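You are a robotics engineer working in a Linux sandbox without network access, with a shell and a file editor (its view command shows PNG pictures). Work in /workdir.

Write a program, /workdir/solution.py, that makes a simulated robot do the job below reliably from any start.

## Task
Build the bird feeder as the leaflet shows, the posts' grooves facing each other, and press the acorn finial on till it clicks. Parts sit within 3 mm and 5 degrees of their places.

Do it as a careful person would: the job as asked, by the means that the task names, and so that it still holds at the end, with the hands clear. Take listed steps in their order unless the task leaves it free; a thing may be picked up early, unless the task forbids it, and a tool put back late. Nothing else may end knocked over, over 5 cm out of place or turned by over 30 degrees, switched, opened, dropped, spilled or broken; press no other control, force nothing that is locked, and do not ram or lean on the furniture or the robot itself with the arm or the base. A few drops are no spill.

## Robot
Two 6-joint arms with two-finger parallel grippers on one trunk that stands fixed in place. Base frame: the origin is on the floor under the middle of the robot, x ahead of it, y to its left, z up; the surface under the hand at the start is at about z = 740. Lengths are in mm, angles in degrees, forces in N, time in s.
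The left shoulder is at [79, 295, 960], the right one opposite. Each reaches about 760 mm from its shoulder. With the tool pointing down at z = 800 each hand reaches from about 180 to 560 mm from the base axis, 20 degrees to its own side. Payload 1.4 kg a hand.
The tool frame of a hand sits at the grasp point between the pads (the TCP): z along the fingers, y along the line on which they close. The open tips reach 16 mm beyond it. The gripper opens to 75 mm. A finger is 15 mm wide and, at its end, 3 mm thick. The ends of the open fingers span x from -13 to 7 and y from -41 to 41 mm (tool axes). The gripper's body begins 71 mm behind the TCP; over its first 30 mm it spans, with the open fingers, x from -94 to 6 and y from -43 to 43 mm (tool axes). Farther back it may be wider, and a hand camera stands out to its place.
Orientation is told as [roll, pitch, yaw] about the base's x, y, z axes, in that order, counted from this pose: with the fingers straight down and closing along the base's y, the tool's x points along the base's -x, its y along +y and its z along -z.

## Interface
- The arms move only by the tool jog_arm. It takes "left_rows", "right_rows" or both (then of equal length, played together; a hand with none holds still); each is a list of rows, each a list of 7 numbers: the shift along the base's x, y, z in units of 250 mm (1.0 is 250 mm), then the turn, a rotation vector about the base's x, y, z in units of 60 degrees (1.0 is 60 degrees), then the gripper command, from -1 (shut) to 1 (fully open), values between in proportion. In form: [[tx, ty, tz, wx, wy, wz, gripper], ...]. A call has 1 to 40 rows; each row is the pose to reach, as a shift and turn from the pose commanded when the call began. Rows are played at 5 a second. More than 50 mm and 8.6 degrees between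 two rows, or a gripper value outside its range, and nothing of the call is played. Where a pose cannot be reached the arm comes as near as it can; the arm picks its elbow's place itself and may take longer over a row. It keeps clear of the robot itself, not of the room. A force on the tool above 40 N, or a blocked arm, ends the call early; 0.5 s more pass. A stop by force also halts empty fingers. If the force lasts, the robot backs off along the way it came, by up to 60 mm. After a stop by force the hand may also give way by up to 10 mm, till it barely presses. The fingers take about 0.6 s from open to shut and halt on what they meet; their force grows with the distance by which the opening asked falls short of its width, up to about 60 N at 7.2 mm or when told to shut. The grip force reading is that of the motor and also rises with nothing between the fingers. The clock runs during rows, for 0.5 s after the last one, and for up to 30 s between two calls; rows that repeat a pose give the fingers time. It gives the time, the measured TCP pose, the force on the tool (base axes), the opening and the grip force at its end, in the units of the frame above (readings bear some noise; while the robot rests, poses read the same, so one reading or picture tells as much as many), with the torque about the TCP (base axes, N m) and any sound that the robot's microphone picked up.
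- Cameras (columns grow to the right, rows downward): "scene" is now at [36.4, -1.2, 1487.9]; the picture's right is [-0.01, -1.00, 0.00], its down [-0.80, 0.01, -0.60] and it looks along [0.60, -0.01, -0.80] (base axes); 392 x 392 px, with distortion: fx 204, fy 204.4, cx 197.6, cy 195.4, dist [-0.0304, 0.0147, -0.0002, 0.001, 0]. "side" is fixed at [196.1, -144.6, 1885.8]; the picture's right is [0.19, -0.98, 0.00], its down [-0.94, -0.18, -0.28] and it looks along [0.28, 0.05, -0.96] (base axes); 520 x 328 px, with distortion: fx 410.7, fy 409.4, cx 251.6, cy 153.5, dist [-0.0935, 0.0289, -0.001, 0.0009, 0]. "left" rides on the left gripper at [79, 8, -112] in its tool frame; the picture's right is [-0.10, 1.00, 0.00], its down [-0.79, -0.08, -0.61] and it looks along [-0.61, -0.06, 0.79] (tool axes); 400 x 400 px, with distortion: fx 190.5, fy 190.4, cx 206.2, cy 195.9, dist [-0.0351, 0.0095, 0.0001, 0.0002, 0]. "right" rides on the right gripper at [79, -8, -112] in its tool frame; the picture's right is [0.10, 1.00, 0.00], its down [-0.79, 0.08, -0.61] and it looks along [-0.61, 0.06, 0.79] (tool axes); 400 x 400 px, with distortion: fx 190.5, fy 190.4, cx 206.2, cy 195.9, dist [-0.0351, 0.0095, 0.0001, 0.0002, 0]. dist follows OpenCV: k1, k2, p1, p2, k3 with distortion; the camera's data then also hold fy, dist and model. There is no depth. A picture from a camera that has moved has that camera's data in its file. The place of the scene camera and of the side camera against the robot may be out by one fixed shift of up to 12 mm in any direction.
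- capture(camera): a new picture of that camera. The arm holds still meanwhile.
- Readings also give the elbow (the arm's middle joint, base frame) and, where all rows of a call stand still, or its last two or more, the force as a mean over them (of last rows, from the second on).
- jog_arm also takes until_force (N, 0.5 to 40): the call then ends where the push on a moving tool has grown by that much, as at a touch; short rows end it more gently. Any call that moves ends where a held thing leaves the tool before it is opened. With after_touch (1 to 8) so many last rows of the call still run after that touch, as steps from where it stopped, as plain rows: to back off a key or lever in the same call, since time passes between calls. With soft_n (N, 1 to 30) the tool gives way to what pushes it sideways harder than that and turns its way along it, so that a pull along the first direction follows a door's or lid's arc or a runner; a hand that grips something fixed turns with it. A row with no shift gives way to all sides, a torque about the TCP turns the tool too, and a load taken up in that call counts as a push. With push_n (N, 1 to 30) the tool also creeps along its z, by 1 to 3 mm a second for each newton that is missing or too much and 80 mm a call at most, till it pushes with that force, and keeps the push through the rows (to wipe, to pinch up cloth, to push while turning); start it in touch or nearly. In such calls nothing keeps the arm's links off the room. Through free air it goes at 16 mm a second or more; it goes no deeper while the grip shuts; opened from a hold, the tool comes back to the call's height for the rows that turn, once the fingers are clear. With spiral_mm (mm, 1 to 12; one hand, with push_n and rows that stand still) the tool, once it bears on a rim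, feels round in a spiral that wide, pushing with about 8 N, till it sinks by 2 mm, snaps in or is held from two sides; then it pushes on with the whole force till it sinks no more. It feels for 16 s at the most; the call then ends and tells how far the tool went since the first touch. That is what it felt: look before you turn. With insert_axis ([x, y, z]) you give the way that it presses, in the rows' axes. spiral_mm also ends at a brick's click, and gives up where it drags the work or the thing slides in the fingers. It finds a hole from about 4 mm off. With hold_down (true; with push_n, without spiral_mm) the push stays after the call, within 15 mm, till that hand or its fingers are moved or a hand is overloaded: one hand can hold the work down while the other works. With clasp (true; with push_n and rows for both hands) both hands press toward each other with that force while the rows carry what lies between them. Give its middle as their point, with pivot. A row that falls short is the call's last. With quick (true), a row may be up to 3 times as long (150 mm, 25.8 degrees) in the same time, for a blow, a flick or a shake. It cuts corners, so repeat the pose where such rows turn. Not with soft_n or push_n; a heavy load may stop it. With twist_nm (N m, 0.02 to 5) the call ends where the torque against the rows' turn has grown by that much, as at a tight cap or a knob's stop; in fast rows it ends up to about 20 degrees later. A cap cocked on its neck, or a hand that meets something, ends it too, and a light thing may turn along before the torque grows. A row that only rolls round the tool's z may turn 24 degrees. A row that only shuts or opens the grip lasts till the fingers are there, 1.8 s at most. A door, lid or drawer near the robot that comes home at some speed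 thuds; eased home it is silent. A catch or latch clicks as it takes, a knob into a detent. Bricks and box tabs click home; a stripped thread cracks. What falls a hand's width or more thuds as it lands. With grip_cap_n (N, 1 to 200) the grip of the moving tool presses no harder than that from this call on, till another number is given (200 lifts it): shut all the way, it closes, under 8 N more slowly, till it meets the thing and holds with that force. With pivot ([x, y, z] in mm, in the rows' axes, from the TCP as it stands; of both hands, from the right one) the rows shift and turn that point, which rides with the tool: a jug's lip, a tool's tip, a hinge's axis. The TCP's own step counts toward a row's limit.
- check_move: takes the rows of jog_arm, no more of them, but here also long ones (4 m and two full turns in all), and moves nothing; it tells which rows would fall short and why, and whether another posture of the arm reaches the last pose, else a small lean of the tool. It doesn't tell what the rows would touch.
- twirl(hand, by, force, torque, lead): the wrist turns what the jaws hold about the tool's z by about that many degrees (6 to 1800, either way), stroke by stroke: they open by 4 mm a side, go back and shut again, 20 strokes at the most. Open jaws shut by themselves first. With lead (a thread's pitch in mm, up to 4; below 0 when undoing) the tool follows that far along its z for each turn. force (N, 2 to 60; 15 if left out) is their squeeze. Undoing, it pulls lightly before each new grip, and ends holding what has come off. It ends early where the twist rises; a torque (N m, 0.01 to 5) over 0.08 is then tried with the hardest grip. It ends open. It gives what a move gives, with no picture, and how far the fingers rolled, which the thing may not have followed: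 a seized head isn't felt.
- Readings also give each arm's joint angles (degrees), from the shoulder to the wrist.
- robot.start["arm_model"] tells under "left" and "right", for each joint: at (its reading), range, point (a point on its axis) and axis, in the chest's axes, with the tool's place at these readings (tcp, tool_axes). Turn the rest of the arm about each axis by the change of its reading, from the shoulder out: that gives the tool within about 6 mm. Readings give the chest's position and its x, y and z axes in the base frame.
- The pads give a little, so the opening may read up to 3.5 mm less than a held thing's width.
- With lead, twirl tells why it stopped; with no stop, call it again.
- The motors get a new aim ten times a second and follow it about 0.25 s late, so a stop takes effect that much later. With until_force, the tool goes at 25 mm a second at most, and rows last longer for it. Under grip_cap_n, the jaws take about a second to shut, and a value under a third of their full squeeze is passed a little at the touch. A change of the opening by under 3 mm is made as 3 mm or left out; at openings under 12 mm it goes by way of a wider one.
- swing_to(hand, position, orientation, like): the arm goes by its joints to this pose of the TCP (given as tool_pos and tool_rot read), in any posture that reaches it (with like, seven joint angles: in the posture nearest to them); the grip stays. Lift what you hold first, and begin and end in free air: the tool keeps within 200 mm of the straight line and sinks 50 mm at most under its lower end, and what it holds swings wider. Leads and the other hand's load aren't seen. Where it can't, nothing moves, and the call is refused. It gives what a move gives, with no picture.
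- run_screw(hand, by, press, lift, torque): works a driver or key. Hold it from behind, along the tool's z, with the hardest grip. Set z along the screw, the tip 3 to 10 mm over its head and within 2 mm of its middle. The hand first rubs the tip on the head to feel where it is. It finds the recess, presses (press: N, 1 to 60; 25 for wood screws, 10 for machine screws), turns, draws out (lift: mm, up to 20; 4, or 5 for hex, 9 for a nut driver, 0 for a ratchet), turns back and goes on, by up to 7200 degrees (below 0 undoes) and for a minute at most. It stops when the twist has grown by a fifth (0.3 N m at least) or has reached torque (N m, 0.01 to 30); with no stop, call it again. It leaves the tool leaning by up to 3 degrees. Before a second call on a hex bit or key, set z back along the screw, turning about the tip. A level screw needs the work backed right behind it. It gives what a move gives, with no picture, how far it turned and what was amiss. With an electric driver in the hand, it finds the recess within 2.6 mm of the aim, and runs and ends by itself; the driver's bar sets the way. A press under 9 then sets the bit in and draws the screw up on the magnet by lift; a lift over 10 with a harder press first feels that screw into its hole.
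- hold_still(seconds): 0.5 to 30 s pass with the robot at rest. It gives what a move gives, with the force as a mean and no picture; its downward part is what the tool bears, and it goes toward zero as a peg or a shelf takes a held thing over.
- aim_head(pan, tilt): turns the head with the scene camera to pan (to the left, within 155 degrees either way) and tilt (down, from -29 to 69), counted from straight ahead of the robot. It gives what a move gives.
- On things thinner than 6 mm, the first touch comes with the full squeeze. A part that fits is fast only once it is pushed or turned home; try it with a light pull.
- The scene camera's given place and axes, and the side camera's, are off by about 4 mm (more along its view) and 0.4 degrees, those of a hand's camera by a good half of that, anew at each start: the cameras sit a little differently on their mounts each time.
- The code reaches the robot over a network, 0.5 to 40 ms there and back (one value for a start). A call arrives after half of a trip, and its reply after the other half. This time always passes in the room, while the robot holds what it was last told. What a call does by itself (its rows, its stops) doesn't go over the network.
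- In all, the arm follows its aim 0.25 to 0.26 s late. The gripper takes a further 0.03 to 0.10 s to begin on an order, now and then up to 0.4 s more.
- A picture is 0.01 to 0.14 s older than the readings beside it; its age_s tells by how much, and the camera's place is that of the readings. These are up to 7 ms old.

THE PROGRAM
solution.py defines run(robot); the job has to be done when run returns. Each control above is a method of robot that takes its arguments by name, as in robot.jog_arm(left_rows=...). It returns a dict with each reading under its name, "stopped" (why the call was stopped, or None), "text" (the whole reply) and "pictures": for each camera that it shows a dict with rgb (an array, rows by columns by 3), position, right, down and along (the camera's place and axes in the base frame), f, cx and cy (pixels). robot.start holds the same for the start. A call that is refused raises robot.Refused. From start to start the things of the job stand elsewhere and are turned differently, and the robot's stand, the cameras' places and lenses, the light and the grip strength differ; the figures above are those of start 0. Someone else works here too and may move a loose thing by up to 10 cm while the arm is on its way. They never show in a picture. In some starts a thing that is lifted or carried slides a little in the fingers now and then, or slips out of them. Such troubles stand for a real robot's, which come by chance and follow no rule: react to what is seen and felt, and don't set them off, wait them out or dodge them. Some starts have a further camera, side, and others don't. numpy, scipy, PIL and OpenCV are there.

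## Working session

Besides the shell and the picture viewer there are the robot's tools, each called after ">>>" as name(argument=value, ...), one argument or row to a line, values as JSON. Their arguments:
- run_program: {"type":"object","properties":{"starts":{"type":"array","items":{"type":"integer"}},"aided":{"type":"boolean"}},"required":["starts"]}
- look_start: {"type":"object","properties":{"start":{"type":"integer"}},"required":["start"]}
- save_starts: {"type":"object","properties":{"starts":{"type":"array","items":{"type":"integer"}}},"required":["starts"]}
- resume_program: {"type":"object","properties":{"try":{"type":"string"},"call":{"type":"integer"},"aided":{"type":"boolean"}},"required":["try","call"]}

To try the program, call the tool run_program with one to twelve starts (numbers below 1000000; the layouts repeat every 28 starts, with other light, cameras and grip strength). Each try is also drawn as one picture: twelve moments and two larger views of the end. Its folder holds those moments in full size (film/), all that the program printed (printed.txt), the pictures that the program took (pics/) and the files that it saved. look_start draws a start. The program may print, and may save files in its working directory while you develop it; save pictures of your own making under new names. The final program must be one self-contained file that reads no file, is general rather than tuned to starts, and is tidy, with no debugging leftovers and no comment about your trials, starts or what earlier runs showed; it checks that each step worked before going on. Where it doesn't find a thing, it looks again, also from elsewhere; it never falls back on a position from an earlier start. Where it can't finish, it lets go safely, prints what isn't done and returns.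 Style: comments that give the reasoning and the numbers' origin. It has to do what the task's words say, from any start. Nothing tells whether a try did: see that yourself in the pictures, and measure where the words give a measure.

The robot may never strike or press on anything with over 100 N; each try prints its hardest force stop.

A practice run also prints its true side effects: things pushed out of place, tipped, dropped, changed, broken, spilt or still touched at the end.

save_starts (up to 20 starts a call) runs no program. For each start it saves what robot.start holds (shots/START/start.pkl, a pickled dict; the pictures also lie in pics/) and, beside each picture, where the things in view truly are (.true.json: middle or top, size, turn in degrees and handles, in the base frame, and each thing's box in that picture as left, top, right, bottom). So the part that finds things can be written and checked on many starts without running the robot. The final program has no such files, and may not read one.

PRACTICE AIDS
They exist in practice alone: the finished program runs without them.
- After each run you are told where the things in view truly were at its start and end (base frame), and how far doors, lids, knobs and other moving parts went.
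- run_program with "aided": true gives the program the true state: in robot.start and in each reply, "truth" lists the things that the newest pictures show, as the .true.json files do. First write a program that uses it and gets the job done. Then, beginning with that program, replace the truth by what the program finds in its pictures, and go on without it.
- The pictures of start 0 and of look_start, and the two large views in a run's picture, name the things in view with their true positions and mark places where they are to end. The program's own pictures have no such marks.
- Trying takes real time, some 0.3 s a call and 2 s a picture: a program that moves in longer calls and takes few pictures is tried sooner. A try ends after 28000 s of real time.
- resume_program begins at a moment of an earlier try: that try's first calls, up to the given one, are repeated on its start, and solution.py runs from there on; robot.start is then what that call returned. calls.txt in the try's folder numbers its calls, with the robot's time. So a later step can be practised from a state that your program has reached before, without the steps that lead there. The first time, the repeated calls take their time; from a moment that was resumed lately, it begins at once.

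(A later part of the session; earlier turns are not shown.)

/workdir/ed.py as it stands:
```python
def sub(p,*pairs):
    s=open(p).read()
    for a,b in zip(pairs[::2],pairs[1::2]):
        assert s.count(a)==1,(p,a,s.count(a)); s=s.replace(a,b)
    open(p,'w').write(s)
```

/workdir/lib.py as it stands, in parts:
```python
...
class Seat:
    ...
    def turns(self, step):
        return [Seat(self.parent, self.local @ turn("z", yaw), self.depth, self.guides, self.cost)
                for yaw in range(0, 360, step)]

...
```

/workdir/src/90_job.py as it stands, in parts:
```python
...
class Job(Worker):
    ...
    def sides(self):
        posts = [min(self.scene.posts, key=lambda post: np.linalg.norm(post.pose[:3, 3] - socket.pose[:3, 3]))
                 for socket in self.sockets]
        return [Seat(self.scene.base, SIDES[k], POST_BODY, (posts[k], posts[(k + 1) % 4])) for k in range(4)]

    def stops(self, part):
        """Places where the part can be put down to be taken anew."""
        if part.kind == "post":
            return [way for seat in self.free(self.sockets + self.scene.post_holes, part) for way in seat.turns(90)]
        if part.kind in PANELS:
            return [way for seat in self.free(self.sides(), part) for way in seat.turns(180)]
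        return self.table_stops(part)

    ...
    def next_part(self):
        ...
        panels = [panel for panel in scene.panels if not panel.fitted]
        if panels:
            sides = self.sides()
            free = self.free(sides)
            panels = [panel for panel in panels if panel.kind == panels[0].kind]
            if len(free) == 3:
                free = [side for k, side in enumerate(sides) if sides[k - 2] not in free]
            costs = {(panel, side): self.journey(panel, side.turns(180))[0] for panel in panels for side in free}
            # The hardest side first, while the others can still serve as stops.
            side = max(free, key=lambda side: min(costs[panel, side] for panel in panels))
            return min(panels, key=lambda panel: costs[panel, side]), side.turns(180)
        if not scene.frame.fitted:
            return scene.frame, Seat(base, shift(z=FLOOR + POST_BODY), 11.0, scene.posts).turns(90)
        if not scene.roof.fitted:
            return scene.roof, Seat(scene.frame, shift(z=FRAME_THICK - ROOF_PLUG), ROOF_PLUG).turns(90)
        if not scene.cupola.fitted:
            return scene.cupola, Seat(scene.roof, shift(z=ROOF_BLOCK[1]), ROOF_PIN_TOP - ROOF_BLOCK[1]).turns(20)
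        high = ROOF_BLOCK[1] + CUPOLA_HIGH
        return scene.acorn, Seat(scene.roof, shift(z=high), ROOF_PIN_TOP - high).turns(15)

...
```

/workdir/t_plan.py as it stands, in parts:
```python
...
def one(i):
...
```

```bash
cd /workdir && python3 - <<'E'
from ed import sub
sub('src/90_job.py',
'''            # The hardest side first, while the others can still serve as stops.
            side = max(free, key=lambda side: min(costs[panel, side] for panel in panels))
            return min(panels, key=lambda panel: costs[panel, side]), side.turns(180)
''',
'''            # The hardest side first, while the others can still serve as stops. The panel's twin gets the opposite one.
            side = max(free, key=lambda side: min(costs[panel, side] for panel in panels))
            opposite = sides[sides.index(side) - 2]
            totals = {panel: costs[panel, side] + sum(min(costs.get((twin, opposite), 0), 50) for twin in panels
                                                      if twin is not panel) for panel in panels}
            return min(panels, key=totals.get), side.turns(180)
''')
E
./build.sh dbg.py prog.py; (time python3 t_plan.py 2066 2150 $(seq 0 27)) > /tmp/plan6.txt 2>&1; grep -c FAILED /tmp/plan6.txt; cut -c1-260 /tmp/plan6.txt
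```

```text
0
2066 10s con r19|DRAG r9 0,-30,-14 3.2>1.9|pos l34|pos r25|pos r50|pos l29|pos r19|pos l29|wal l50|wal r50|wal l50|wal r45|pan l50|pan r34|fra r14|roo r34|MOVED cupola [ 422. -300.]|cup r29|aco r63
2150 11s con r19|DRAG r14 0,-30,-14 3.0>1.9|pos l34|pos r19|pos r19|pos r50|pos l34|pos r19|pos l34|wal l54|wal r45|wal l54|wal r45|pan l54|pan r39|fra r19|roo r34|MOVED cupola [ 377. -272.]|cup r29|aco r63
0 17s con r19|DRAG r14 -25,0,14 2.0>1.0|pos l39|pos r19|pos l34|pos l34|pos r0|pos l34|wal l54|wal l25|pan l39|pan l25|fra r19|roo r45|cup r29|^aco r88|aco r63
1 4s con l19|pos l19|pos r14|pos l19|pos l19|pos l14|wal l39|wal l25|pan r34|pan l25|fra r9|roo r39|cup r39|aco l42
2 4s con r9|pos l4|pos l14|pos l14|pos l9|wal l4|wal r25|wal l4|pan l19|pan l14|fra r9|roo r19|cup r19|aco l47
3 9s con r19|DRAG r14 -50,0,15 2.7>1.1|pos l19|pos r19|pos l25|pos l25|pos r14|pos l29|wal l54|wal l29|pan l39|pan l29|fra r14|roo r25|cup r29|aco r83
4 5s con r29|^aco r63|pos l25|pos r19|pos l29|pos l59|pos l45|wal l45!8|wal l25|pan r29|pan l25|fra r14|roo r50|cup r19|aco r47
5 4s con r9|^cup r29|pos l34|pos r14|pos l34|pos r0|pos l29|pos l29|wal l50|wal l19|pan l25|pan l25|fra r14|roo r25|cup r19|aco r73
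6 5s con r9|pos l34|pos r9|pos l29|pos l29|pos r9|pos l25|wal l29|wal l19|pan l25|pan l19|fra r9|roo r19|cup r19|aco r78
7 4s con r9|pos l19|pos r19|pos l25|pos l25|pos l19|wal l45!6|wal l25|pan r29|pan l25|fra r9|roo r25|cup r29|aco l73
8 11s con r19|DRAG r19 -25,0,14 1.5>1.1|pos l25|pos r25|pos l25|pos r4|pos l29|pos l29|wal l45|wal r29|wal l45|pan l39|pan l29|fra r19|roo r65|cup r29|aco r92
9 12s con r29|pos l19|pos r14|pos l25|pos l45|pos l34|wal l34|wal l19|pan r29|pan l25|fra r9|roo r19|cup r19|^aco r88|aco r63
10 3s con r19|pos l14|pos l14|pos l0|pos l19|wal l9|wal l4|pan l19|pan l14|fra r9|roo r19|cup r29|aco r78
11 14s con r19|pos l19|pos l14|pos l19|pos l25|pos l19|wal l25|wal l14|pan l19|pan l19|fra r19|roo r34|cup r39|^aco r88|aco r63
12 4s con r9|pos l29|pos r14|pos l29|pos l29|pos l14|pos l29|wal l45|wal l25|pan l29|pan l25|fra r14|roo r25|cup r39|aco r73
13 5s con r19|pos l14|pos l14|pos l4|pos l14|wal l29|wal l14|pan l25|pan l19|fra r14|roo r29|^cup r9|cup l29|aco l73
14 8s con r39|DRAG r14 0,0,45 1.7>1.1|pos l19|pos r25|pos l19|pos r4|pos l19|pos l19|wal l39|wal r29|wal l39|pan l39|pan l29|fra r19|roo r25|cup l39|aco r88
15 21s con r39|DRAG l29 -80,-30,-15 1.7>1.2|pos l19|pos r34|pos l19|pos r19|pos l29|pos l19|wal l34|wal r34|wal l34|pan l45!8|pan l29|fra r25|roo r29|cup r39|^aco r88|aco r63
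16 4s con l39|pos l29|pos r34|pos l29|pos l29|pos l25|pos l29|wal l45!8|wal l29|pan l39|pan l25|fra r25|roo r34|cup l29|aco r83
17 21s con r29|DRAG l14 40,0,29 1.9>1.2|pos l19|pos l45|pos l19|pos r25|pos l25|pos l19|wal l34|wal r34|wal l34|pan l39|pan l29|fra r25|roo r34|cup r39|^aco r91|aco r63
18 5s con r9|pos l29|pos r19|pos l29|pos r0|pos l25|pos l25|wal l29|wal r29|wal l29|pan l34|pan l25|fra r14|roo r25|cup r29|aco r63
19 4s con l19|pos l19|pos r14|pos l25|pos l19|pos r9|pos l29|wal l45|wal l19|pan l29|pan l19|fra r9|roo r19|cup r29|aco r73!7
20 15s con r9|pos l19|pos r19|pos l25|pos l29|pos l19|wal l25|wal l50|wal l25|pan l29|pan r25|fra r19|roo r34|cup r29|^aco r102|aco r63
21 17s con r9|DRAG r14 -25,30,29 1.7>1.0|pos l19|pos r19|pos l29|pos l19|pos l14|wal l25|wal r29|wal l25|pan l34|pan l25|fra r4|roo r25|cup l39|aco r63
22 19s con r19|^aco l67|^cup r9|DRAG r14 -80,0,-29 3.8>1.2|pos l25|pos r34|pos l25|pos r4|pos l19|pos l25|pos r9|wal l34|wal r29|wal l34|wal r25|pan l34|pan l34|fra r14|roo r34|cup r29|aco l73
23 4s con r19|pos l19|pos r14|pos l29|pos l19|pos l19|wal l34|wal l14|pan l25|pan l19|fra r9|roo r19|cup l29|aco r42
24 5s con r39|pos r34|pos l19|pos r4|pos l29|pos l25|wal l34|wal r19|wal l45|pan l45!8|pan l34|fra r14|roo r34|cup r19|aco r63
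25 8s con l19|DRAG l14 0,0,15 1.8>1.1|pos l19|pos l29|pos l19|pos l9|pos l19|wal l34|wal l19|pan l34|pan l19|fra r29|roo r45|cup l29|aco l73
26 16s con r19|pos l34|pos l34|pos l19|pos l14|wal l25|wal l34|wal l25|pan l29|pan r25|fra r4|roo r25|cup l29|^aco r102|aco r63
27 10s con r9|DRAG r14 -25,0,15 1.5>1.0|^aco r111|pos l50|pos r19|pos l50|pos r0|pos l45|pos l50|wal r54|wal l50|pan l39|pan l34|fra r14|roo r29|cup r39|aco l57

real	2m30.176s
user	4m54.607s
sys	0m0.251s
```

```bash
cd /workdir && cat src/10_geometry.py src/20_shapes.py
```

```text
import contextlib
import copy
import functools
import itertools
import math

import cv2
import numpy as np
from scipy.spatial import ConvexHull

# ---------------------------------------------------------------------------
# Geometry. Poses are 4 x 4 matrices; lengths in mm, angles in degrees.
# ---------------------------------------------------------------------------

RAD = math.pi / 180
UP = np.array([0.0, 0.0, 1.0])
CORNERS = ((1, 1), (-1, 1), (-1, -1), (1, -1))


def shift(x=0.0, y=0.0, z=0.0):
    M = np.eye(4)
    M[:3, 3] = x, y, z
    return M


def turn(axis, angle):
    i, j = {"x": (1, 2), "y": (2, 0), "z": (0, 1)}[axis]
    M = np.eye(4)
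    M[i, i] = M[j, j] = math.cos(angle * RAD)
    M[j, i] = math.sin(angle * RAD)
    M[i, j] = -M[j, i]
    return M


def inverse(M):
    N = np.eye(4)
    N[:3, :3] = M[:3, :3].T
    N[:3, 3] = -M[:3, 3] @ M[:3, :3]
    return N


def carry(M, points):
    return np.asarray(points) @ M[:3, :3].T + M[:3, 3]


def nudge(step, pivot=(0.0, 0.0, 0.0)):
    """The pose change that turns by step[3:] about pivot and shifts by step[:3]."""
    M = np.eye(4)
    M[:3, :3] = cv2.Rodrigues(np.asarray(step[3:], float) * RAD)[0]
    M[:3, 3] = step[:3] + (pivot - M[:3, :3] @ pivot)
    return M


def rotation_vector(M):
    R = M[:3, :3]
    axis = np.array([R[2, 1] - R[1, 2], R[0, 2] - R[2, 0], R[1, 0] - R[0, 1]]) / 2
    sine, cosine = np.linalg.norm(axis), (np.trace(R) - 1) / 2
    if sine < 1e-6:
        return axis / RAD if cosine > 0 else cv2.Rodrigues(R.copy())[0].ravel() / RAD
    return axis / sine * math.atan2(sine, cosine) / RAD


def difference(A, B):
    """Shift and rotation vector, in the outer frame's axes, that take B to A."""
    return np.concatenate([A[:3, 3] - B[:3, 3], rotation_vector(A @ inverse(B))])


def blend(A, B, share):
    return nudge(difference(B, A) * share, A[:3, 3]) @ A


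def angle_between(u, v):
    return math.acos(np.clip(u @ v / np.linalg.norm(u) / np.linalg.norm(v), -1, 1)) / RAD


def heading(M):
    return math.atan2(M[1, 0], M[0, 0]) / RAD


def cross_matrix(v):
    return np.array([[0, -v[2], v[1]], [v[2], 0, -v[0]], [-v[1], v[0], 0]])


def twists(frame):
    """Twists about the world's origin for unit shifts along, and turns about, a frame's axes."""
    out = np.zeros((6, 6))
    out[:3, :3] = out[3:, 3:] = frame[:3, :3]
    out[:3, 3:] = cross_matrix(frame[:3, 3]) @ frame[:3, :3] * RAD
    return out


# ---------------------------------------------------------------------------
# Arm kinematics. Lengths and ranges are those of robot.start["arm_model"];
# signs are chosen so that one set of formulas serves both arms.
# ---------------------------------------------------------------------------

TOOL_DOWN = np.diag([-1.0, 1.0, -1.0, 1.0])
WRIST_TO_TCP = np.array([44.0, 0.0, 166.3])
UPPER_ARM, FOREARM, FOREARM_BEND, WRIST_LINK = 264.0, math.hypot(245, 60), math.atan2(60, 245), 74.0
# The elbow is straight at 13.8 degrees and is kept from it, as it would flip there.
JOINT_LOW = np.array([-140.0, -88.0, 18.0, -88.0, -88.0, -118.0])
JOINT_HIGH = np.array([140.0, 118.0, 175.0, 88.0, 88.0, 118.0])


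def from_roll_pitch_yaw(position, angles):
    return shift(*position) @ turn("z", angles[2]) @ turn("y", angles[1]) @ turn("x", angles[0]) @ TOOL_DOWN


def chain(side, q):
    """Points on the six joint axes, their directions, and the tool's pose."""
    waist = shift(60, 300 * side, 960) @ turn("z", q[0])
    upper = waist @ shift(20) @ turn("y", q[1])
    fore = upper @ shift(z=UPPER_ARM) @ turn("y", q[2] - 90)
    link = fore @ shift(245, 0, 60) @ turn("y", q[3] - 90)
    wrist = link @ shift(z=-WRIST_LINK) @ turn("x", q[4])
    tool = wrist @ turn("z", q[5]) @ TOOL_DOWN @ shift(*WRIST_TO_TCP)
    points = np.array([M[:3, 3] for M in (waist, upper, fore, link, wrist, wrist)])
    axes = np.array([UP, upper[:3, 1], fore[:3, 1], link[:3, 1], wrist[:3, 0], wrist[:3, 2]])
    return points, axes, tool


def jacobian(side, q, point):
    """Shift of a point that rides with the tool, and the tool's turn, per degree of each joint."""
    points, axes, _ = chain(side, q)
    return np.vstack([np.cross(axes, point - points).T * RAD, axes.T])


def joint_angles(side, tool):
    """Closed-form inverse of chain(), elbow up; None beyond the arm's length."""
    x, y, z = tool[:3, 3] - tool[:3, :3] @ WRIST_TO_TCP - (60, 300 * side, 960)
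    yaw = math.atan2(y, x) / RAD
    M = turn("z", -yaw) @ tool @ TOOL_DOWN
    pitch = math.atan2(M[0, 2], M[2, 2])
    out = math.hypot(x, y) - 20 + WRIST_LINK * math.sin(pitch)
    up = z + WRIST_LINK * math.cos(pitch)
    cosine = (out ** 2 + up ** 2 - UPPER_ARM ** 2 - FOREARM ** 2) / (2 * UPPER_ARM * FOREARM)
    if abs(cosine) > 1:
        return None
    bend = math.acos(cosine)
    shoulder = math.atan2(out, up) - math.atan2(FOREARM * math.sin(bend), UPPER_ARM + FOREARM * cosine)
    elbow = bend + FOREARM_BEND
    rest = (shoulder, elbow, pitch + math.pi - shoulder - elbow,
            math.asin(max(-1.0, min(1.0, -M[1, 2]))), math.atan2(M[1, 0], M[1, 1]))
    return np.array([yaw] + [a / RAD for a in rest])


def own_weight_torques(side, q):
    """Torques (N m) of the arm's weight about its joints; rough masses do, they only shape the sag."""
    points, axes, tool = chain(side, q)
    masses = ((1.5, (points[1] + points[2]) / 2), (1.0, (points[2] + points[3]) / 2),
              (0.45, (points[3] + points[4]) / 2), (1.2, carry(tool, (-40, 0, -105))))
    torques = np.zeros(6)
    for link, (mass, centre) in zip((2, 3, 4, 6), masses):
        lever = centre - points[:link]
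        torques[:link] += mass * 0.00981 * (lever[:, 0] * axes[:link, 1] - lever[:, 1] * axes[:link, 0])
    return torques


def joint_room(q):
    """Degrees from the nearest joint limit."""
    return min((q - JOINT_LOW).min(), (JOINT_HIGH - q).min())


# ---------------------------------------------------------------------------
# Shapes. Each is a union of convex solids (for sight lines and clearances)
# with the edges that a camera sees of it. The origin is the middle of the
# underside. Sizes were measured by fitting these edges to close-up pictures.
# ---------------------------------------------------------------------------

MOST_FACES = 14


def square(half, z, half_y=None, at=(0, 0)):
    return np.array([(at[0] + half * i, at[1] + (half_y or half) * j, z) for i, j in CORNERS], float)


def circle(radius, z, count, at=(0, 0)):
    angles = np.arange(count) * 2 * math.pi / count
    return np.stack([at[0] + radius * np.cos(angles), at[1] + radius * np.sin(angles), np.full(count, z)], 1)


class Shape:
    def __init__(self, colour):
        self.colour = colour
        self.lines = np.zeros((0, 2, 3))
        self.lathes = []
        self.planes = np.zeros((0, MOST_FACES, 4))
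        self.hulls, self.colours = [], []

    def solid(self, points, colour=None):
        faces = np.unique(ConvexHull(points).equations.round(4), axis=0)
        # Past a sharp edge the faces alone would make distances seem too short; the bounding box mends that.
        box = np.vstack([np.eye(3), -np.eye(3)])
        faces = np.vstack([faces, np.column_stack([box, -(points @ box.T).max(0)])])[:MOST_FACES]
        padded = np.tile([0.0, 0.0, 0.0, -1e4], (1, MOST_FACES, 1))
        padded[0, :len(faces)] = faces
        self.planes = np.concatenate([self.planes, padded])
        self.hulls.append(np.array(points, float))
        self.colours.append(colour or self.colour)
        self.corners = np.concatenate(self.hulls)
        self.centre = (self.corners.min(0) + self.corners.max(0)) / 2
        self.radius = np.linalg.norm(self.corners - self.centre, axis=1).max()
        return self

    def box(self, half, low, high, half_y=None, at=(0, 0)):
        return self.solid(np.vstack([square(half, low, half_y, at), square(half, high, half_y, at)]))

    def fence(self, inner, outer, low, high):
        """Four bars round a square opening."""
        middle, half = (inner + outer) / 2, (outer - inner) / 2
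        for sign in (1, -1):
            self.box(half, low, high, outer, (sign * middle, 0)).box(outer, low, high, half, (0, sign * middle))
        return self.wires(square(outer, low), square(outer, high)).wires(square(inner, low), square(inner, high))

    def loop(self, points):
        self.lines = np.concatenate([self.lines, np.stack([np.roll(points, 1, 0), points], 1)])
        return self

    def wires(self, lower, upper):
        self.lines = np.concatenate([self.lines, np.stack([lower, upper], 1)])
        self.loop(lower).loop(upper)
        self.lines = self.lines[np.sort(np.unique(self.lines, axis=0, return_index=True)[1])]
        return self

    def prism(self, lower, upper, colour=None):
        return self.wires(lower, upper).solid(np.vstack([lower, upper]), colour)

    def lathe(self, profile, creases=(), colour=None):
        """A turned body from (radius, height) pairs; creases are the pairs that show as a line."""
        self.lathes.append((np.array([(0, profile[0][1]), *profile, (0, profile[-1][1])], float), creases))
        for lower, upper in zip(profile, profile[1:]):
            self.solid(np.vstack([circle(*lower, 12), circle(*upper, 12)]), colour)
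        return self

    def edges(self, eye):
        """End points of the lines, with the outlines that turned bodies show to this eye."""
        found = [self.lines]
        away, bearing = math.hypot(eye[0], eye[1]) + 1e-6, math.atan2(eye[1], eye[0])
        count = 20
        between = (np.arange(count) + 0.5) * 2 * math.pi / count
        for profile, creases in self.lathes:
            outward, upward = np.diff(profile[:, 1]), -np.diff(profile[:, 0])
            above = upward * (eye[2] - profile[:-1, 1])
            for k in np.flatnonzero(outward):
                cosine = (profile[k, 0] - above[k] / outward[k]) / away
                if abs(cosine) < 1:
                    found.append([[(r * math.cos(a), r * math.sin(a), z) for r, z in profile[k:k + 2]]
                                  for a in (bearing + math.acos(cosine), bearing - math.acos(cosine))])
            facing = outward[:, None] * (away * np.cos(between - bearing) - profile[:-1, :1]) + above[:, None] > 0
            for k in range(1, len(profile) - 1):
                ring = circle(profile[k, 0] / math.cos(math.pi / count) ** 0.67, profile[k, 1], count)
                shown = (facing[k - 1] != facing[k]) | (facing[k] & (k - 1 in creases))
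                found.append(np.stack([ring, np.roll(ring, -1, 0)], 1)[shown])
        return np.concatenate(found)

    def heights(self, points):
        """Height of each point over each face of each solid."""
        flat = self.planes.reshape(-1, 4)
        return (points @ flat[:, :3].T + flat[:, 3]).reshape(len(points), -1, MOST_FACES)

    def entries(self, eye, points, swell=0.0):
        """Share of the way from the eye to each point at which it enters each solid (inf: never)."""
        start, end = self.heights(eye[None]) - swell, self.heights(points) - swell
        with np.errstate(divide="ignore", invalid="ignore"):
            crossing = start / (start - end)
        enter = np.where(start > 0, np.where(end > 0, 2.0, crossing), 0.0).max(2)
        leave = np.where((start <= 0) & (end > 0), crossing, 1.0).min(2)
        return np.where(enter < leave, enter, np.inf)

    def skin(self):
        """Points along the solids' edges, the closer together the smaller the shape."""
        points, spacing = [self.corners], 4 + self.radius / 12
        for hull in self.hulls:
            lower, upper = np.split(hull, 2)
            for a, b in ((lower, upper), (lower, np.roll(lower, 1, 0)), (upper, np.roll(upper, 1, 0))):
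                count = int(np.linalg.norm(a - b, axis=1).max() / spacing) + 1
                points += [a + (b - a) * k / count for k in range(1, count)]
        points = np.concatenate(points)
        return points[np.unique((points / (spacing / 3)).round(), axis=0, return_index=True)[1]]


TABLE = 740.0           # height of the table, from the task
FLOOR = 24.0            # top of the base's floor
SOCKET = 50.0           # the sockets lie this far from the base's middle, both ways
TENON = 16.0            # length of a post's tenon
POST_BODY = 100.0       # from the tenon's shoulder to the pin's foot
FRAME_THICK = 12.0
ROOF_PLUG = 8.0         # the part of the roof that sinks into the frame
ROOF_BLOCK = (47.0, 66.0)
ROOF_PIN_TOP = 94.0
CUPOLA_HIGH = 18.0
PANEL_HALF, PANEL_HIGH = 42.3, 98.0
RACK_SLOTS = (-90.0, -30.0, 30.0, 90.0)
PANELS = ("wall", "wall", "pane", "pane")
SIDES = [turn("z", 90 * k) @ shift(0, SOCKET, FLOOR) for k in range(4)]


def make_shapes():
    base = Shape("oak").box(90, 0, FLOOR).fence(82, 90, 0, 32).loop(square(82, FLOOR))
    base.lathe([(5, FLOOR), (5, 34.5), (3.7, 36)], creases=(0,))
    for i, j in CORNERS:
        base.loop(square(7.4, FLOOR, at=(i * SOCKET, j * SOCKET)))

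    # The grooves are on the post's +x and +y faces.
    top = TENON + POST_BODY
    section = [(12, 12), (2.6, 12), (2.6, 7), (-2.6, 7), (-2.6, 12), (-12, 12), (-12, -12), (12, -12),
               (12, -2.6), (7, -2.6), (7, 2.6), (12, 2.6)]
    post = Shape("cedar").box(12, TENON, top).wires(*(np.array([(x, y, z) for x, y in section]) for z in (TENON, top)))
    post.prism(square(7, 0), square(7, TENON)).lathe([(4, top), (4, 125.5), (2.8, 127)])

    frame = Shape("cedar").fence(38, 63, 0, FRAME_THICK)
    for i, j in CORNERS:
        frame.loop(circle(4.8, FRAME_THICK, 12, (i * SOCKET, j * SOCKET)))

    low, high = ROOF_BLOCK
    roof = Shape("green").prism(square(80, ROOF_PLUG), square(80, 14)).prism(square(80, 14), square(19, low))
    roof.prism(square(19, low), square(19, high), "pale").box(37, 0, ROOF_PLUG)
    roof.lathe([(4, high), (4, 92.5), (2.8, ROOF_PIN_TOP)], creases=(0,), colour="cedar")

    slab = square(PANEL_HALF, 0, 2), square(PANEL_HALF, PANEL_HIGH, 2)
    return {
        "base": base, "post": post, "frame": frame, "roof": roof,
        "wall": Shape("pale").prism(*slab),
        "pane": Shape("glass").prism(*slab),
        "cone": Shape("pale").lathe([(24, 0), (24, 14), (4, 36)], creases=(0, 1)),
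        "cupola": Shape("green").lathe([(28, 0), (28, 9), (6, CUPOLA_HIGH)], creases=(0, 1))
                                .loop(circle(4.4, CUPOLA_HIGH, 12)),
        "acorn": Shape("red").lathe([(11, 0), (11, 10), (8.4, 13), (12, 20), (11.3, 26), (2, 36)], creases=(0,)),
        # The whole, as it will stand, with 12 mm to spare.
        "feeder": Shape("cedar").box(75, 0, 120).box(92, 120, 160).box(55, 160, 230),
        "post rack": Shape("pale").prism(square(120, 0, 30), square(120, 26, 30)),
        "panel rack": Shape("pale").prism(square(120, 0, 55), square(120, 28, 55)),
        "leaflet": Shape("paper").prism(square(96, 0, 210), square(1, 265, 210, (38, 0))),
    }


SHAPES = make_shapes()


def make_finger(sign):
    """One finger in the tool's axes with its pad at y = 0, as the other hand's camera shows it."""
    # Per height z: the rear edge's x, and the thickness at the front and at the rear.
    cuts = ((16, -5, 3, 3), (0, -21, 7, 11), (-22, -44, 13, 22), (-55, -90, 22, 46))
    rings = [np.array([(7, 0, z), (7, sign * front, z), (x, sign * rear, z), (x, 0, z)], float)
             for z, x, front, rear in cuts]
    finger = Shape("dark")
    for lower, upper in zip(rings, rings[1:]):
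        finger.solid(np.vstack([lower, upper]))
    return finger


FINGERS = {sign: make_finger(sign) for sign in (1, -1)}
GRIPPER_BODY = Shape("dark").box(52, -88, -50, 52, (-44, 0)).box(29, -170, -88, 29, (-44, 0))
# A 22 mm cube, pitched like its view and 8 mm to one side, on a boom; with 2 mm to spare.
HAND_CAMERA = Shape("dark").box(45, -130, -110, 10, (29, 0)).solid(
    carry(shift(85, 0, -120) @ turn("y", -38), np.vstack([square(13, -13, 22), square(13, 13, 22)])))


class Cluster:
    """Posed shapes and balls, merged for quick clearance checks."""

    def __init__(self, members, balls=()):
        hulls = [carry(pose, hull) for shape, pose in members for hull in shape.hulls]
        self.planes = np.concatenate([shape.planes @ inverse(pose) for shape, pose in members])
        self.low, self.high = np.array([hull.min(0) for hull in hulls]), np.array([hull.max(0) for hull in hulls])
        self.skin = np.concatenate([carry(pose, shape.skin) for shape, pose in members])
        self.balls = np.reshape(balls, (-1, 4))

    def distance(self, points, limit, radii=0.0):
        """Least distance of the points (or balls) from the solids; limit if it is more than that."""
        radii = np.broadcast_to(radii, len(points))
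        reach = (limit + radii)[:, None]
        inside = np.flatnonzero(((points + reach > self.low.min(0)) & (points - reach < self.high.max(0))).all(1))
        if not len(inside):
            return limit
        upper, lower = (points + reach)[inside], (points - reach)[inside]
        solids = np.flatnonzero(((upper.max(0) > self.low) & (lower.min(0) < self.high)).all(1))
        i, j = np.nonzero(((upper[:, None] > self.low[solids]) & (lower[:, None] < self.high[solids])).all(2))
        if not len(i):
            return limit
        planes, i = self.planes[solids[j]], inside[i]
        heights = np.einsum("nfk,nk->nf", planes[..., :3], points[i]) + planes[..., 3]
        return min(limit, (heights.max(1) - radii[i]).min())

    def gap(self, other, pose, limit):
        """Clearance from another cluster that stands at this pose in this one's frame."""
        back = inverse(pose)
        gap = min(self.distance(carry(pose, other.skin), limit), other.distance(carry(back, self.skin), limit))
        return other.distance(carry(back, self.balls[:, :3]), gap, self.balls[:, 3]) if len(self.balls) else gap
```

```bash
cd /workdir && cat src/30_picture.py src/40_estimate.py
```

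```text
# ---------------------------------------------------------------------------
# Pictures: colours, and the fit of a shape's edges to the edges seen.
# ---------------------------------------------------------------------------

# Colours as (log red/green, log blue/green) from neutral grey. Shade and blur move a colour
# toward grey, so each is a ray: its usual value, the weakest and strongest share of that,
# and the angle by which it may stray.
COLOURS = {
    "table": ((-0.13, 0.16), 0.4, 2.5, 40),
    "green": ((-0.21, -0.23), 0.35, 2.0, 32),
    "pale": ((0.135, -0.27), 0.3, 1.6, 17),
    "oak": ((0.26, -0.48), 0.55, 2.0, 12),
    "cedar": ((0.45, -0.37), 0.35, 2.0, 13),
    "red": ((0.72, -0.19), 0.35, 2.5, 20),
}
PAINTS = [*COLOURS, "glass", "paper"]
GAMMA = 2.0  # of the cameras; with it the fitted sizes come out as round numbers
STEP = 0.25  # px between the points at which a line across an edge is read


def soft(x):
    return np.clip(0.5 + x, 0, 1)


class Picture:
    def __init__(self, shot, grey=None):
        self.reported = shift(*shot["position"])
        u, _, vt = np.linalg.svd(np.array([shot["right"], shot["down"], shot["along"]]).T)
        self.reported[:3, :3] = u @ vt
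        self.focal = np.array([shot["f"], shot.get("fy", shot["f"])])
        self.centre = np.array([shot["cx"], shot["cy"]])
        self.distortion = np.array(shot.get("dist", np.zeros(5)), float)
        rgb = np.asarray(shot["rgb"], np.float32)[..., :3]
        self.size = np.array(rgb.shape[1::-1])
        # Blur spreads light, not its gamma-coded value: only in linear light is an edge where it seems.
        self.light = (rgb / 255) ** GAMMA
        smooth = cv2.GaussianBlur(rgb, (0, 0), 0.7) + 4
        self.bright = smooth.mean(2)
        chroma = np.log(smooth[..., ::2] / smooth[..., 1:2])
        # The blue table is the white balance; a picture with little of it keeps the camera's last one.
        blue = (chroma[..., 1] - chroma[..., 0] > 0.14) & (chroma[..., 1] > 0.03) & (self.bright > 45)
        if blue.mean() > (0.01 if grey is None else 0.2):
            grey = np.median(chroma[blue], 0) - COLOURS["table"][0]
        self.grey = grey
        self.chroma = (chroma - (0 if grey is None else grey)).astype(np.float32)
        self.matches = {}

    def match(self, colour):
        """How well each pixel fits the colour, from 0 to 1."""
        if colour not in self.matches:
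            red, blue = self.chroma[..., 0], self.chroma[..., 1]
            if colour == "glass":    # a pane takes red out of whatever lies behind it
                fit = soft((0.09 - red) / 0.08) * (1 - self.match("table"))
            elif colour == "paper":
                fit = soft((0.13 - np.hypot(red - 0.015, blue + 0.04)) / 0.05) * soft((self.bright - 110) / 30)
            else:
                (u, v), weakest, strongest, stray = COLOURS[colour]
                along, across = (red * u + blue * v) / (u * u + v * v), (red * v - blue * u) / (u * u + v * v)
                fit = (soft((along - weakest) / 0.25) * soft((strongest - along) / 0.4)
                       * soft((stray - np.abs(np.arctan2(across, along)) / RAD) / (0.6 * stray)))
            self.matches[colour] = fit.astype(np.float32)
        return self.matches[colour]

    def project(self, points):
        """Pixels of points that are given in the camera's frame."""
        depth = np.maximum(points[..., 2], 1.0)
        x, y = points[..., 0] / depth, points[..., 1] / depth
        k1, k2, p1, p2, k3 = self.distortion
        r = np.minimum(x * x + y * y, 3.0)
        gain = 1 + r * (k1 + r * (k2 + r * k3))
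        return np.stack([x * gain + 2 * p1 * x * y + p2 * (r + 2 * x * x),
                         y * gain + 2 * p2 * x * y + p1 * (r + 2 * y * y)], -1) * self.focal + self.centre

    def rays(self, pixels):
        plain = (np.asarray(pixels, float).reshape(-1, 1, 2) - self.centre) / self.focal
        flat = cv2.undistortPoints(plain, np.eye(3), self.distortion).reshape(-1, 2)
        return np.column_stack([flat, np.ones(len(flat))])

    def contains(self, pixels, border=3):
        return ((pixels > border) & (pixels < self.size - 1 - border)).all(-1)

    @staticmethod
    def read(image, pixels, method=cv2.INTER_LINEAR):
        return cv2.remap(image, pixels.astype(np.float32), None, method, borderMode=cv2.BORDER_REPLICATE)


def unhidden(eye, points, bodies, balls=None):
    """Which points the eye sees past the bodies, given as (shape, pose, swell), and past the balls."""
    seen = np.ones(len(points), bool)
    ways = points - eye
    lengths = np.maximum((ways * ways).sum(1), 1e-9)

    def passes(centre, radius):
        nearest = np.clip(ways @ (centre - eye) / lengths, 0, 1)[:, None] * ways + eye
        return seen & (((nearest - centre) ** 2).sum(1) < radius ** 2)

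    for shape, pose, swell in bodies:
        near = np.flatnonzero(passes(carry(pose, shape.centre), shape.radius + max(swell, 0)))
        if len(near):
            back = inverse(pose)
            seen[near] = np.isinf(shape.entries(carry(back, eye), carry(back, points[near]), swell).min(1))
    for ball in () if balls is None else balls:
        seen &= ~passes(ball[:3], ball[3])
    return seen


class Outline:
    """Points on the visible edges of some rigidly joined shapes, as one picture should show them."""

    def __init__(self, picture, camera, members, others, balls=None, spacing=3.0):
        self.picture, self.camera = picture, camera
        eye, to_camera = camera[:3, 3], inverse(camera)
        # A shape's own edges lie on its skin, so it hides only what is a little under that.
        bodies = [(shape, pose, -0.35) for shape, pose in members] + others
        columns, self.expected = [], 0.0
        for shape, pose in members:
            ends = carry(pose, shape.edges(carry(inverse(pose), eye)))
            ends = ends[carry(to_camera, ends)[..., 2].min(1) > 15]
            pixels = picture.project(carry(to_camera, ends))
            length = np.linalg.norm(pixels[:, 1] - pixels[:, 0], axis=1)
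            count = np.clip(np.round(length / spacing), 1, 40).astype(int) * (length > 0.3)
            edge = np.repeat(np.arange(len(ends)), count)
            share = (np.arange(len(edge)) - np.repeat(np.cumsum(count) - count, count) + 0.5) / count[edge]
            way = ends[edge, 1] - ends[edge, 0]
            points = ends[edge, 0] + way * share[:, None]
            keep = picture.contains(picture.project(carry(to_camera, points))) & (points[:, 2] > TABLE - 2)
            keep[keep] = unhidden(eye, points[keep], bodies, balls)
            points, way, edge = points[keep], way[keep], edge[keep]
            if not len(points):
                continue
            pixels = picture.project(carry(to_camera, points))
            along = picture.project(carry(to_camera, points + way * 0.01)) - pixels
            normal = along[:, ::-1] * (-1, 1) / np.linalg.norm(along, axis=1)[:, None]
            # Which colour of this shape, if any, lies just to either side of the edge.
            sides = []
            for sign in (-1, 1):
                far = carry(inverse(pose) @ camera, picture.rays(pixels + sign * 0.6 * normal) * 3000)
                entries = shape.entries(carry(inverse(pose), eye), far)
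                sides.append(np.where(np.isinf(entries.min(1)), "", np.array(shape.colours)[entries.argmin(1)]))
            stands_for = np.minimum(length[edge] / count[edge], 6.0)
            columns.append((points, pixels, normal, np.stack(sides, 1), stands_for, np.bincount(edge)[edge]))
        self.length = 0.0
        if columns:
            self.points, self.pixels, self.normal, self.sides, self.span, self.fellows = (
                np.concatenate(column) for column in zip(*columns))
            self.length = self.span.sum()
            local = carry(to_camera, self.points)
            self.scale = picture.focal[0] / local[:, 2]
            slant = -(self.normal * local[:, :2]).sum(1) / local[:, 2]
            self.pull = np.column_stack([self.normal, slant]) * self.scale[:, None] @ camera[:3, :3].T

    def slopes(self, pivot):
        """Pixels that each edge point moves across its edge per mm and degree of a nudge about pivot."""
        return np.hstack([self.pull, np.cross(self.points - pivot, self.pull) * RAD])

    def scan(self, reach, step):
        """Across each edge point: offsets, edge strength, and the own colour's fit on either side."""
        gap = max(1, round(1.0 / step))
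        count = int(reach / step) + 2 * gap
        offsets = np.arange(-count, count + 1) * step
        across = self.pixels[:, None] + self.normal[:, None] * offsets[None, :, None]
        along = (self.normal[:, ::-1] * (1, -1))[:, None] * np.minimum(self.span / 3, 1.2)[:, None, None]
        light = sum(Picture.read(self.picture.light, across + k * along, cv2.INTER_CUBIC) for k in (-1, 0, 1)) / 3
        change = np.linalg.norm(light[:, 3 * gap:-gap] - light[:, gap:-3 * gap], axis=2)
        level = np.linalg.norm(light[:, 3 * gap:-gap] + light[:, gap:-3 * gap], axis=2) / 2
        own = np.where(self.sides[:, 0] != "", self.sides[:, 0], self.sides[:, 1])
        fits = np.zeros((2,) + change.shape, np.float32)
        for side, window in enumerate((slice(0, -4 * gap), slice(4 * gap, None))):
            wanted = np.where(self.sides[:, side] != "", self.sides[:, side], own)
            for colour in set(wanted) - {""}:
                rows = wanted == colour
                fits[side, rows] = Picture.read(self.picture.match(colour), across[rows][:, window])
        inside = (self.sides != "").T[:, :, None]
        return offsets[2 * gap:-2 * gap], change, change / (level + 0.03), (fits * inside).max(0), (fits * ~inside).max(0)

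    def likeness(self, reach):
        """Table of how much each offset looks like this edge, for searching."""
        offsets, _, contrast, inner, outer = self.scan(reach, 1.0)
        rim = (self.sides == "").any(1)[:, None]
        table = np.minimum(contrast / 0.45, 1) * (0.25 + 0.75 * inner) * 0.6 + rim * (inner - outer) * 0.5 + inner * 0.15
        return offsets, (table * self.span[:, None]).astype(np.float32)

    def nearest_edges(self, reach):
        """Offset of the best edge near each point, its error in px (inf: none), and the colour's fit."""
        offsets, change, contrast, inner, _ = self.scan(reach.max() + 0.5, STEP)
        peak = np.zeros(change.shape, bool)
        peak[:, 1:-1] = (change[:, 1:-1] > change[:, :-2]) & (change[:, 1:-1] >= change[:, 2:])
        worth = peak * np.minimum(contrast, 0.7) * (0.3 + 0.7 * inner) * np.exp(-1.2 * (offsets / reach[:, None]) ** 2)
        worth[np.abs(offsets) > reach[:, None] + 0.3] = 0
        rows, best = np.arange(len(change)), np.clip(worth.argmax(1), 1, len(offsets) - 2)
        before, at, after = (change[rows, best + k] for k in (-1, 0, 1))
        offset = offsets[best] + STEP * np.clip((before - after) / (2 * (before - 2 * at + after) - 1e-9), -1, 1)
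        strength = contrast[rows, best]
        error = np.where((worth[rows, best] > 0) & (strength > 0.1), np.hypot(0.18, 0.07 / (strength + 1e-3)), np.inf)
        return offset, error, inner[:, len(offsets) // 2]


class Sighting:
    """Result of fitting shapes to a picture: a nudge about pivot, and what the edges say about it."""

    def __init__(self, picture, camera, members, others, balls, pivot, spread, rng):
        self.step, self.length = np.zeros(6), 0.0
        self.edge_share = self.colour_share = self.score = self.surprise = 0.0

        def outline(spacing):
            moved = nudge(self.step, pivot)
            return Outline(picture, camera, [(shape, moved @ pose) for shape, pose in members], others, balls, spacing)

        values, vectors = np.linalg.eigh(spread)
        root = vectors * np.sqrt(np.maximum(values, 1e-10))
        prior = np.linalg.inv(root @ root.T)
        seen = outline(3.0)
        self.expected = seen.length
        if seen.length < 15:
            return
        doubt = np.linalg.norm(seen.slopes(pivot) @ root, axis=1)
        if np.percentile(doubt, 80) > 0.9:
            white, width = np.zeros(6), np.eye(6) * 1.2
            for reach in (3 * doubt.max() + 2, doubt.max() + 3):
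                white, width = self.search(seen, pivot + self.step[:3], root, white, width, min(reach, 45), rng)
                self.step = root @ white
                seen = outline(3.0)
                if seen.length < 15:
                    return
        for widest in (2.5, 1.8, 1.2):
            reach = np.clip(2.5 * np.linalg.norm(seen.slopes(pivot) @ root, axis=1) + 0.8, 1.2, widest)
            offset, error, colour = seen.nearest_edges(reach)
            slopes = seen.slopes(pivot + self.step[:3])
            # Points of one edge share a bias (bevel, shade) of about 0.15 px and 0.1 mm: it must not average out.
            weight = 1 / (error ** 2 * 3 / seen.span + seen.fellows * (0.15 ** 2 + (0.1 * seen.scale) ** 2))
            change = np.zeros(6)
            for _ in range(6):
                trust = weight / (1 + ((offset - slopes @ change) / (0.45 * widest)) ** 2) ** 2
                self.information = slopes.T * trust @ slopes
                self.evidence = slopes.T @ (trust * (offset + slopes @ self.step))
                change = np.linalg.solve(self.information + prior, self.evidence) - self.step
            self.step = self.step + change
            hit = np.isfinite(error) & (np.abs(offset - slopes @ change) < 0.7)
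            self.length = seen.length
            # Lines within the outline may well be too faint or too close together to show.
            self.edge_share = np.average(hit, weights=seen.span * np.where(hit | (seen.sides == "").any(1), 1, 0.4))
            self.colour_share = np.average(colour, weights=seen.span)
            self.score = (seen.span * (hit * (0.5 + 0.5 * colour) - 0.35)).sum()
            if widest > 1.2:
                seen = outline(3.0)
                if seen.length < 15:
                    break
        self.surprise = float(self.step @ prior @ self.step)

    def edged(self, share):
        """Whether this share of the edges is there; a surprise of 45 is past all chance for six unknowns."""
        return self.length > 25 and self.edge_share > share and self.surprise < 45

    @property
    def good(self):
        return self.edged(0.55) and self.colour_share > 0.4

    def search(self, seen, pivot, root, white, width, reach, rng):
        """Cross-entropy search in the prior's whitened coordinates, on the tabled likeness."""
        offsets, table = seen.likeness(reach)
        rows = np.arange(0, len(table), len(table) // 300 + 1)
        slopes, start = seen.slopes(pivot)[rows] @ root, white
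        for _ in range(4):
            tries = white + rng.standard_normal((700, 6)) @ width.T
            columns = np.clip(np.rint((tries - start) @ slopes.T - offsets[0]), 0, len(offsets) - 1).astype(int)
            score = table[rows, columns].sum(1) / seen.span[rows].sum() - 0.005 * (tries ** 2).sum(1)
            best = tries[np.argsort(-score)[:24]]
            white = best[:8].mean(0)
            width = np.linalg.cholesky(np.cov(best.T) + 1e-3 * np.eye(6))
        return white, width * 1.5


def silhouette(picture, camera, members, zoom, border):
    """The members painted far to near, as a colour number per pixel (0: none), and the patch's corner."""
    local = np.concatenate([carry(inverse(camera) @ pose, shape.corners) for shape, pose in members])
    if local[:, 2].min() < 30:
        return None, None
    pixels = (picture.project(local) + 0.5) * zoom - 0.5
    corner = np.floor(pixels.min(0)).astype(int) - border
    patch = np.zeros(np.ceil(pixels.max(0)).astype(int)[::-1] - corner[::-1] + border + 1, np.uint8)
    fine = ((pixels - corner) * 16).round().astype(np.int32)
    counts = np.array([len(hull) for shape, _ in members for hull in shape.hulls])
    starts, colours = np.cumsum(counts) - counts, [colour for shape, _ in members for colour in shape.colours]
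    for k in np.argsort(-np.linalg.norm(np.add.reduceat(local, starts), axis=1) / counts):
        outline = cv2.convexHull(fine[starts[k]:starts[k] + counts[k]])
        cv2.fillConvexPoly(patch, outline, PAINTS.index(colours[k]) + 1, shift=4)
    return patch, corner


class Search:
    """Finds where the members' colours are, by sliding their silhouette over a picture.

    Pixels that other things have taken count as outside.
    """

    BORDER = 120

    def __init__(self, picture, camera, members, pitch, taken):
        self.picture, self.camera, self.members, self.pitch = picture, camera, members, pitch
        self.middle = np.mean([carry(pose, shape.centre) for shape, pose in members], 0)
        self.radius = max(np.linalg.norm(carry(pose, shape.centre) - self.middle) + shape.radius for shape, pose in members)
        self.colours = {colour for shape, _ in members for colour in shape.colours}
        self.main = picture.match(members[0][0].colour) * (1 - taken)
        self.layers = {colour: picture.match(colour) * (1 - 0.8 * taken) for colour in self.colours}
        self.layers["outside"] = (1 - self.main + np.maximum(picture.match("table"), taken)) / 2
        self.zoomed = {}

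    def slide(self, name, zoom, mask, low, high):
        if (name, zoom) not in self.zoomed:
            layer = cv2.resize(self.layers[name], None, fx=zoom, fy=zoom,
                               interpolation=cv2.INTER_AREA if zoom < 1 else cv2.INTER_LINEAR)
            self.zoomed[name, zoom] = np.pad(layer, self.BORDER, constant_values=0.3)
        window = self.zoomed[name, zoom][low[1]:high[1], low[0]:high[0]]
        return cv2.matchTemplate(window, mask.astype(np.float32), cv2.TM_CCORR)

    def near(self, pose):
        """The best level shift of this pose within the pitch, as (score, pose)."""
        point = carry(pose, self.middle)
        local = carry(inverse(self.camera), point)
        pixel = self.picture.project(local)
        if local[2] < 60 or not self.picture.contains(pixel, 0):
            return 0.0, pose
        scale = self.picture.focal[0] / local[2]
        (column, row), wide = pixel.astype(int), int((0.75 * self.pitch + self.radius / 2) * scale) + 2
        around = self.main[max(row - wide, 0):row + wide, max(column - wide, 0):column + wide]
        if around.sum() < 0.05 * (self.radius * scale) ** 2:
            return 0.0, pose
        zoom = 2.0 ** min(1, math.floor(math.log2(34 / (self.radius * scale))))
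        reach = int(0.75 * self.pitch * scale * zoom) + 2
        patch, corner = silhouette(self.picture, self.camera, [(s, pose @ p) for s, p in self.members], zoom, 4)
        if patch is None:
            return 0.0, pose
        low, high = corner + self.BORDER - reach, corner + self.BORDER + reach + patch.shape[::-1]
        if low.min() < 0 or (high > self.picture.size * zoom + 2 * self.BORDER - 1).any():
            return 0.0, pose
        inside = (patch > 0).astype(np.uint8)
        ring = cv2.dilate(inside, np.ones((7, 7), np.uint8)) - inside
        fits = sum(self.slide(colour, zoom, patch == PAINTS.index(colour) + 1, low, high) for colour in self.colours)
        _, score, _, at = cv2.minMaxLoc(fits / inside.sum() * self.slide("outside", zoom, ring, low, high) / ring.sum())
        ray = self.camera[:3, :3] @ self.picture.rays(pixel + (np.array(at) - reach) / zoom)[0]
        move = self.camera[:3, 3] + ray * (point[2] - self.camera[2, 3]) / min(ray[2], -1e-3) - point
        return score * (np.linalg.norm(move) < 2 * self.pitch), shift(*move) @ pose

    def ranked(self, places, attitudes):
        """All places in a few attitudes, then the best places in all of them; best first."""
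        few = [attitudes[int(len(attitudes) * share)] for share in (0, 0.27, 0.62)][:len(attitudes)]
        rough = {place: max(self.near(shift(*place) @ way)[0] for way in few) for place in places}
        found = [self.near(shift(*place) @ way) for place in sorted(rough, key=rough.get)[-7:] for way in attitudes]
        return sorted(found, key=lambda pair: -pair[0])


# ---------------------------------------------------------------------------
# The estimate: one Kalman filter over the errors of arms, cameras and parts.
# Only relative poses matter, and it keeps track of how well each is known.
# ---------------------------------------------------------------------------

STATES = 200
FREE = 1e4  # a spread that says nothing
# Degrees by which a link trails its motor; the arm's weight takes up the play of the other joints.
BACKLASH = np.array([0.13, 0.0, 0.0, 0.0, 0.06, 0.03])


class Filter:
    def __init__(self):
        self.covariance = np.zeros((STATES, STATES))
        self.nodes, self.used = [], 0

    def enrol(self, node, spread):
        slot = slice(self.used, self.used + len(spread))
        self.covariance[slot, slot] = np.diag(np.square(spread))
        self.nodes.append(node)
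        self.used = slot.stop
        return slot

    def spread(self, slopes):
        return slopes @ self.covariance @ slopes.T

    def learn(self, slopes, information, evidence):
        cross = self.covariance @ slopes.T
        gain = cross @ np.linalg.inv(np.eye(len(slopes)) + information @ slopes @ cross)
        self.covariance -= gain @ information @ cross.T
        self.covariance = (self.covariance + self.covariance.T) / 2
        change = gain @ evidence
        for node in self.nodes:
            node.absorb(change[node.slot])

    def redefine(self, slot, slopes):
        """Make these states the given combination of the present ones."""
        self.covariance[slot] = slopes @ self.covariance
        self.covariance[:, slot] = self.covariance @ slopes.T


class Node:
    """A pose that rides on a parent (None: the table). Its error is a nudge in its own axes."""

    def __init__(self, filter_, parent, local, spread):
        self.filter, self.parent, self.local = filter_, parent, local
        self.slot = filter_.enrol(self, spread)

    @property
    def pose(self):
        return self.local if self.parent is None else self.parent.pose @ self.local

    def absorb(self, change):
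        self.local = self.local @ nudge(change)

    def slopes(self):
        """The node's twist per unit of each state."""
        slopes = np.zeros((6, STATES)) if self.parent is None else self.parent.slopes()
        slopes[:, self.slot] = twists(self.pose)
        return slopes

    def slopes_against(self, other, frame):
        """The nudge of this node against the other, in a frame's axes and about its origin."""
        return np.linalg.solve(twists(frame), self.slopes() - (0 if other is None else other.slopes()))

    def doubt(self, other, frame):
        return np.sqrt(np.diag(self.filter.spread(self.slopes_against(other, frame))))

    def rides_on(self, other):
        return self.parent is other or (isinstance(self.parent, Node) and self.parent.rides_on(other))

    def hang_on(self, parent):
        """From now on move with this parent; nothing that is known gets lost."""
        pose = self.pose
        self.filter.redefine(self.slot, self.slopes_against(parent, pose))
        self.parent, self.local = parent, pose if parent is None else inverse(parent.pose) @ pose

    def put(self, parent, local, spread, frame=None):
        """Forget what was known, and start anew from this pose."""
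        self.filter.redefine(self.slot, np.zeros((6, STATES)))
        self.parent, self.local = parent, local
        self.loosen(spread, frame)

    def loosen(self, spread, frame=None):
        """The node may have moved on its parent by so much along and about a frame's axes."""
        root = np.linalg.solve(twists(self.pose), twists(self.pose if frame is None else frame)) * spread
        self.filter.covariance[self.slot, self.slot] += root @ root.T

    def pin(self, other, pose, spread, frame):
        """Contact with the other tells that the node is at this pose, to within spread along the frame's axes."""
        move = inverse(frame) @ pose @ inverse(self.pose) @ frame
        information = np.diag(1 / np.square(spread))
        self.filter.learn(self.slopes_against(other, frame), information, information @ difference(move, np.eye(4)))


class Chain:
    """The true pose of a hand from its joint readings.

    Fits to pictures show that the readings are out by an offset per joint (about 1 degree in
    the arm and 2 in the wrist), by a sag in step with each joint's load, and by one fixed shift.
    """

    def __init__(self, filter_, side, read):
        self.side, self.bias, self.read = side, np.zeros(15), read
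        self.slot = filter_.enrol(self, [1.2, 1.2, 1.2, 2.5, 2.5, 2.5] + [0.0, 0.1, 0.1, 0.3, 0.3, 0.3] + [12.0] * 3)
        self.set(read)

    def set(self, motors):
        self.motors, self.read = motors, np.clip(self.read, motors - BACKLASH, motors + BACKLASH)
        self.torques = own_weight_torques(self.side, motors)
        self.absorb(0)

    def absorb(self, change):
        self.bias = self.bias + change
        self.true = self.read + self.bias[:6] + self.bias[6:12] * self.torques
        self.pose = shift(*self.bias[12:]) @ chain(self.side, self.true)[2]

    def slopes(self):
        joints = jacobian(self.side, self.true, -self.bias[12:])
        slopes = np.zeros((6, STATES))
        slopes[:, self.slot] = np.hstack([joints, joints * self.torques, np.eye(6)[:, :3]])
        return slopes


class Thing(Node):
    def __init__(self, filter_, kind):
        super().__init__(filter_, None, np.eye(4), np.zeros(6))
        self.kind, self.found, self.fitted, self.seat = kind, False, False, None
        self.haunts = []    # the seats that it came from or was bound for: it may drop into them
        self.missed = 0     # pictures in a row that should have shown it, and did not
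        self.grooves, self.tints = np.zeros(4), []

    def rename_axes(self, rotation):
        """The thing stands as it stood, but its axes turn out to be these."""
        self.local = self.local @ rotation
        self.filter.redefine(self.slot, twists(rotation).T @ np.eye(STATES)[self.slot])

    @property
    def root(self):
        return self.parent.root if isinstance(self.parent, Thing) else self

    @property
    def shape(self):
        return SHAPES[self.kind]

    @property
    def middle(self):
        return carry(self.pose, self.shape.centre)
```

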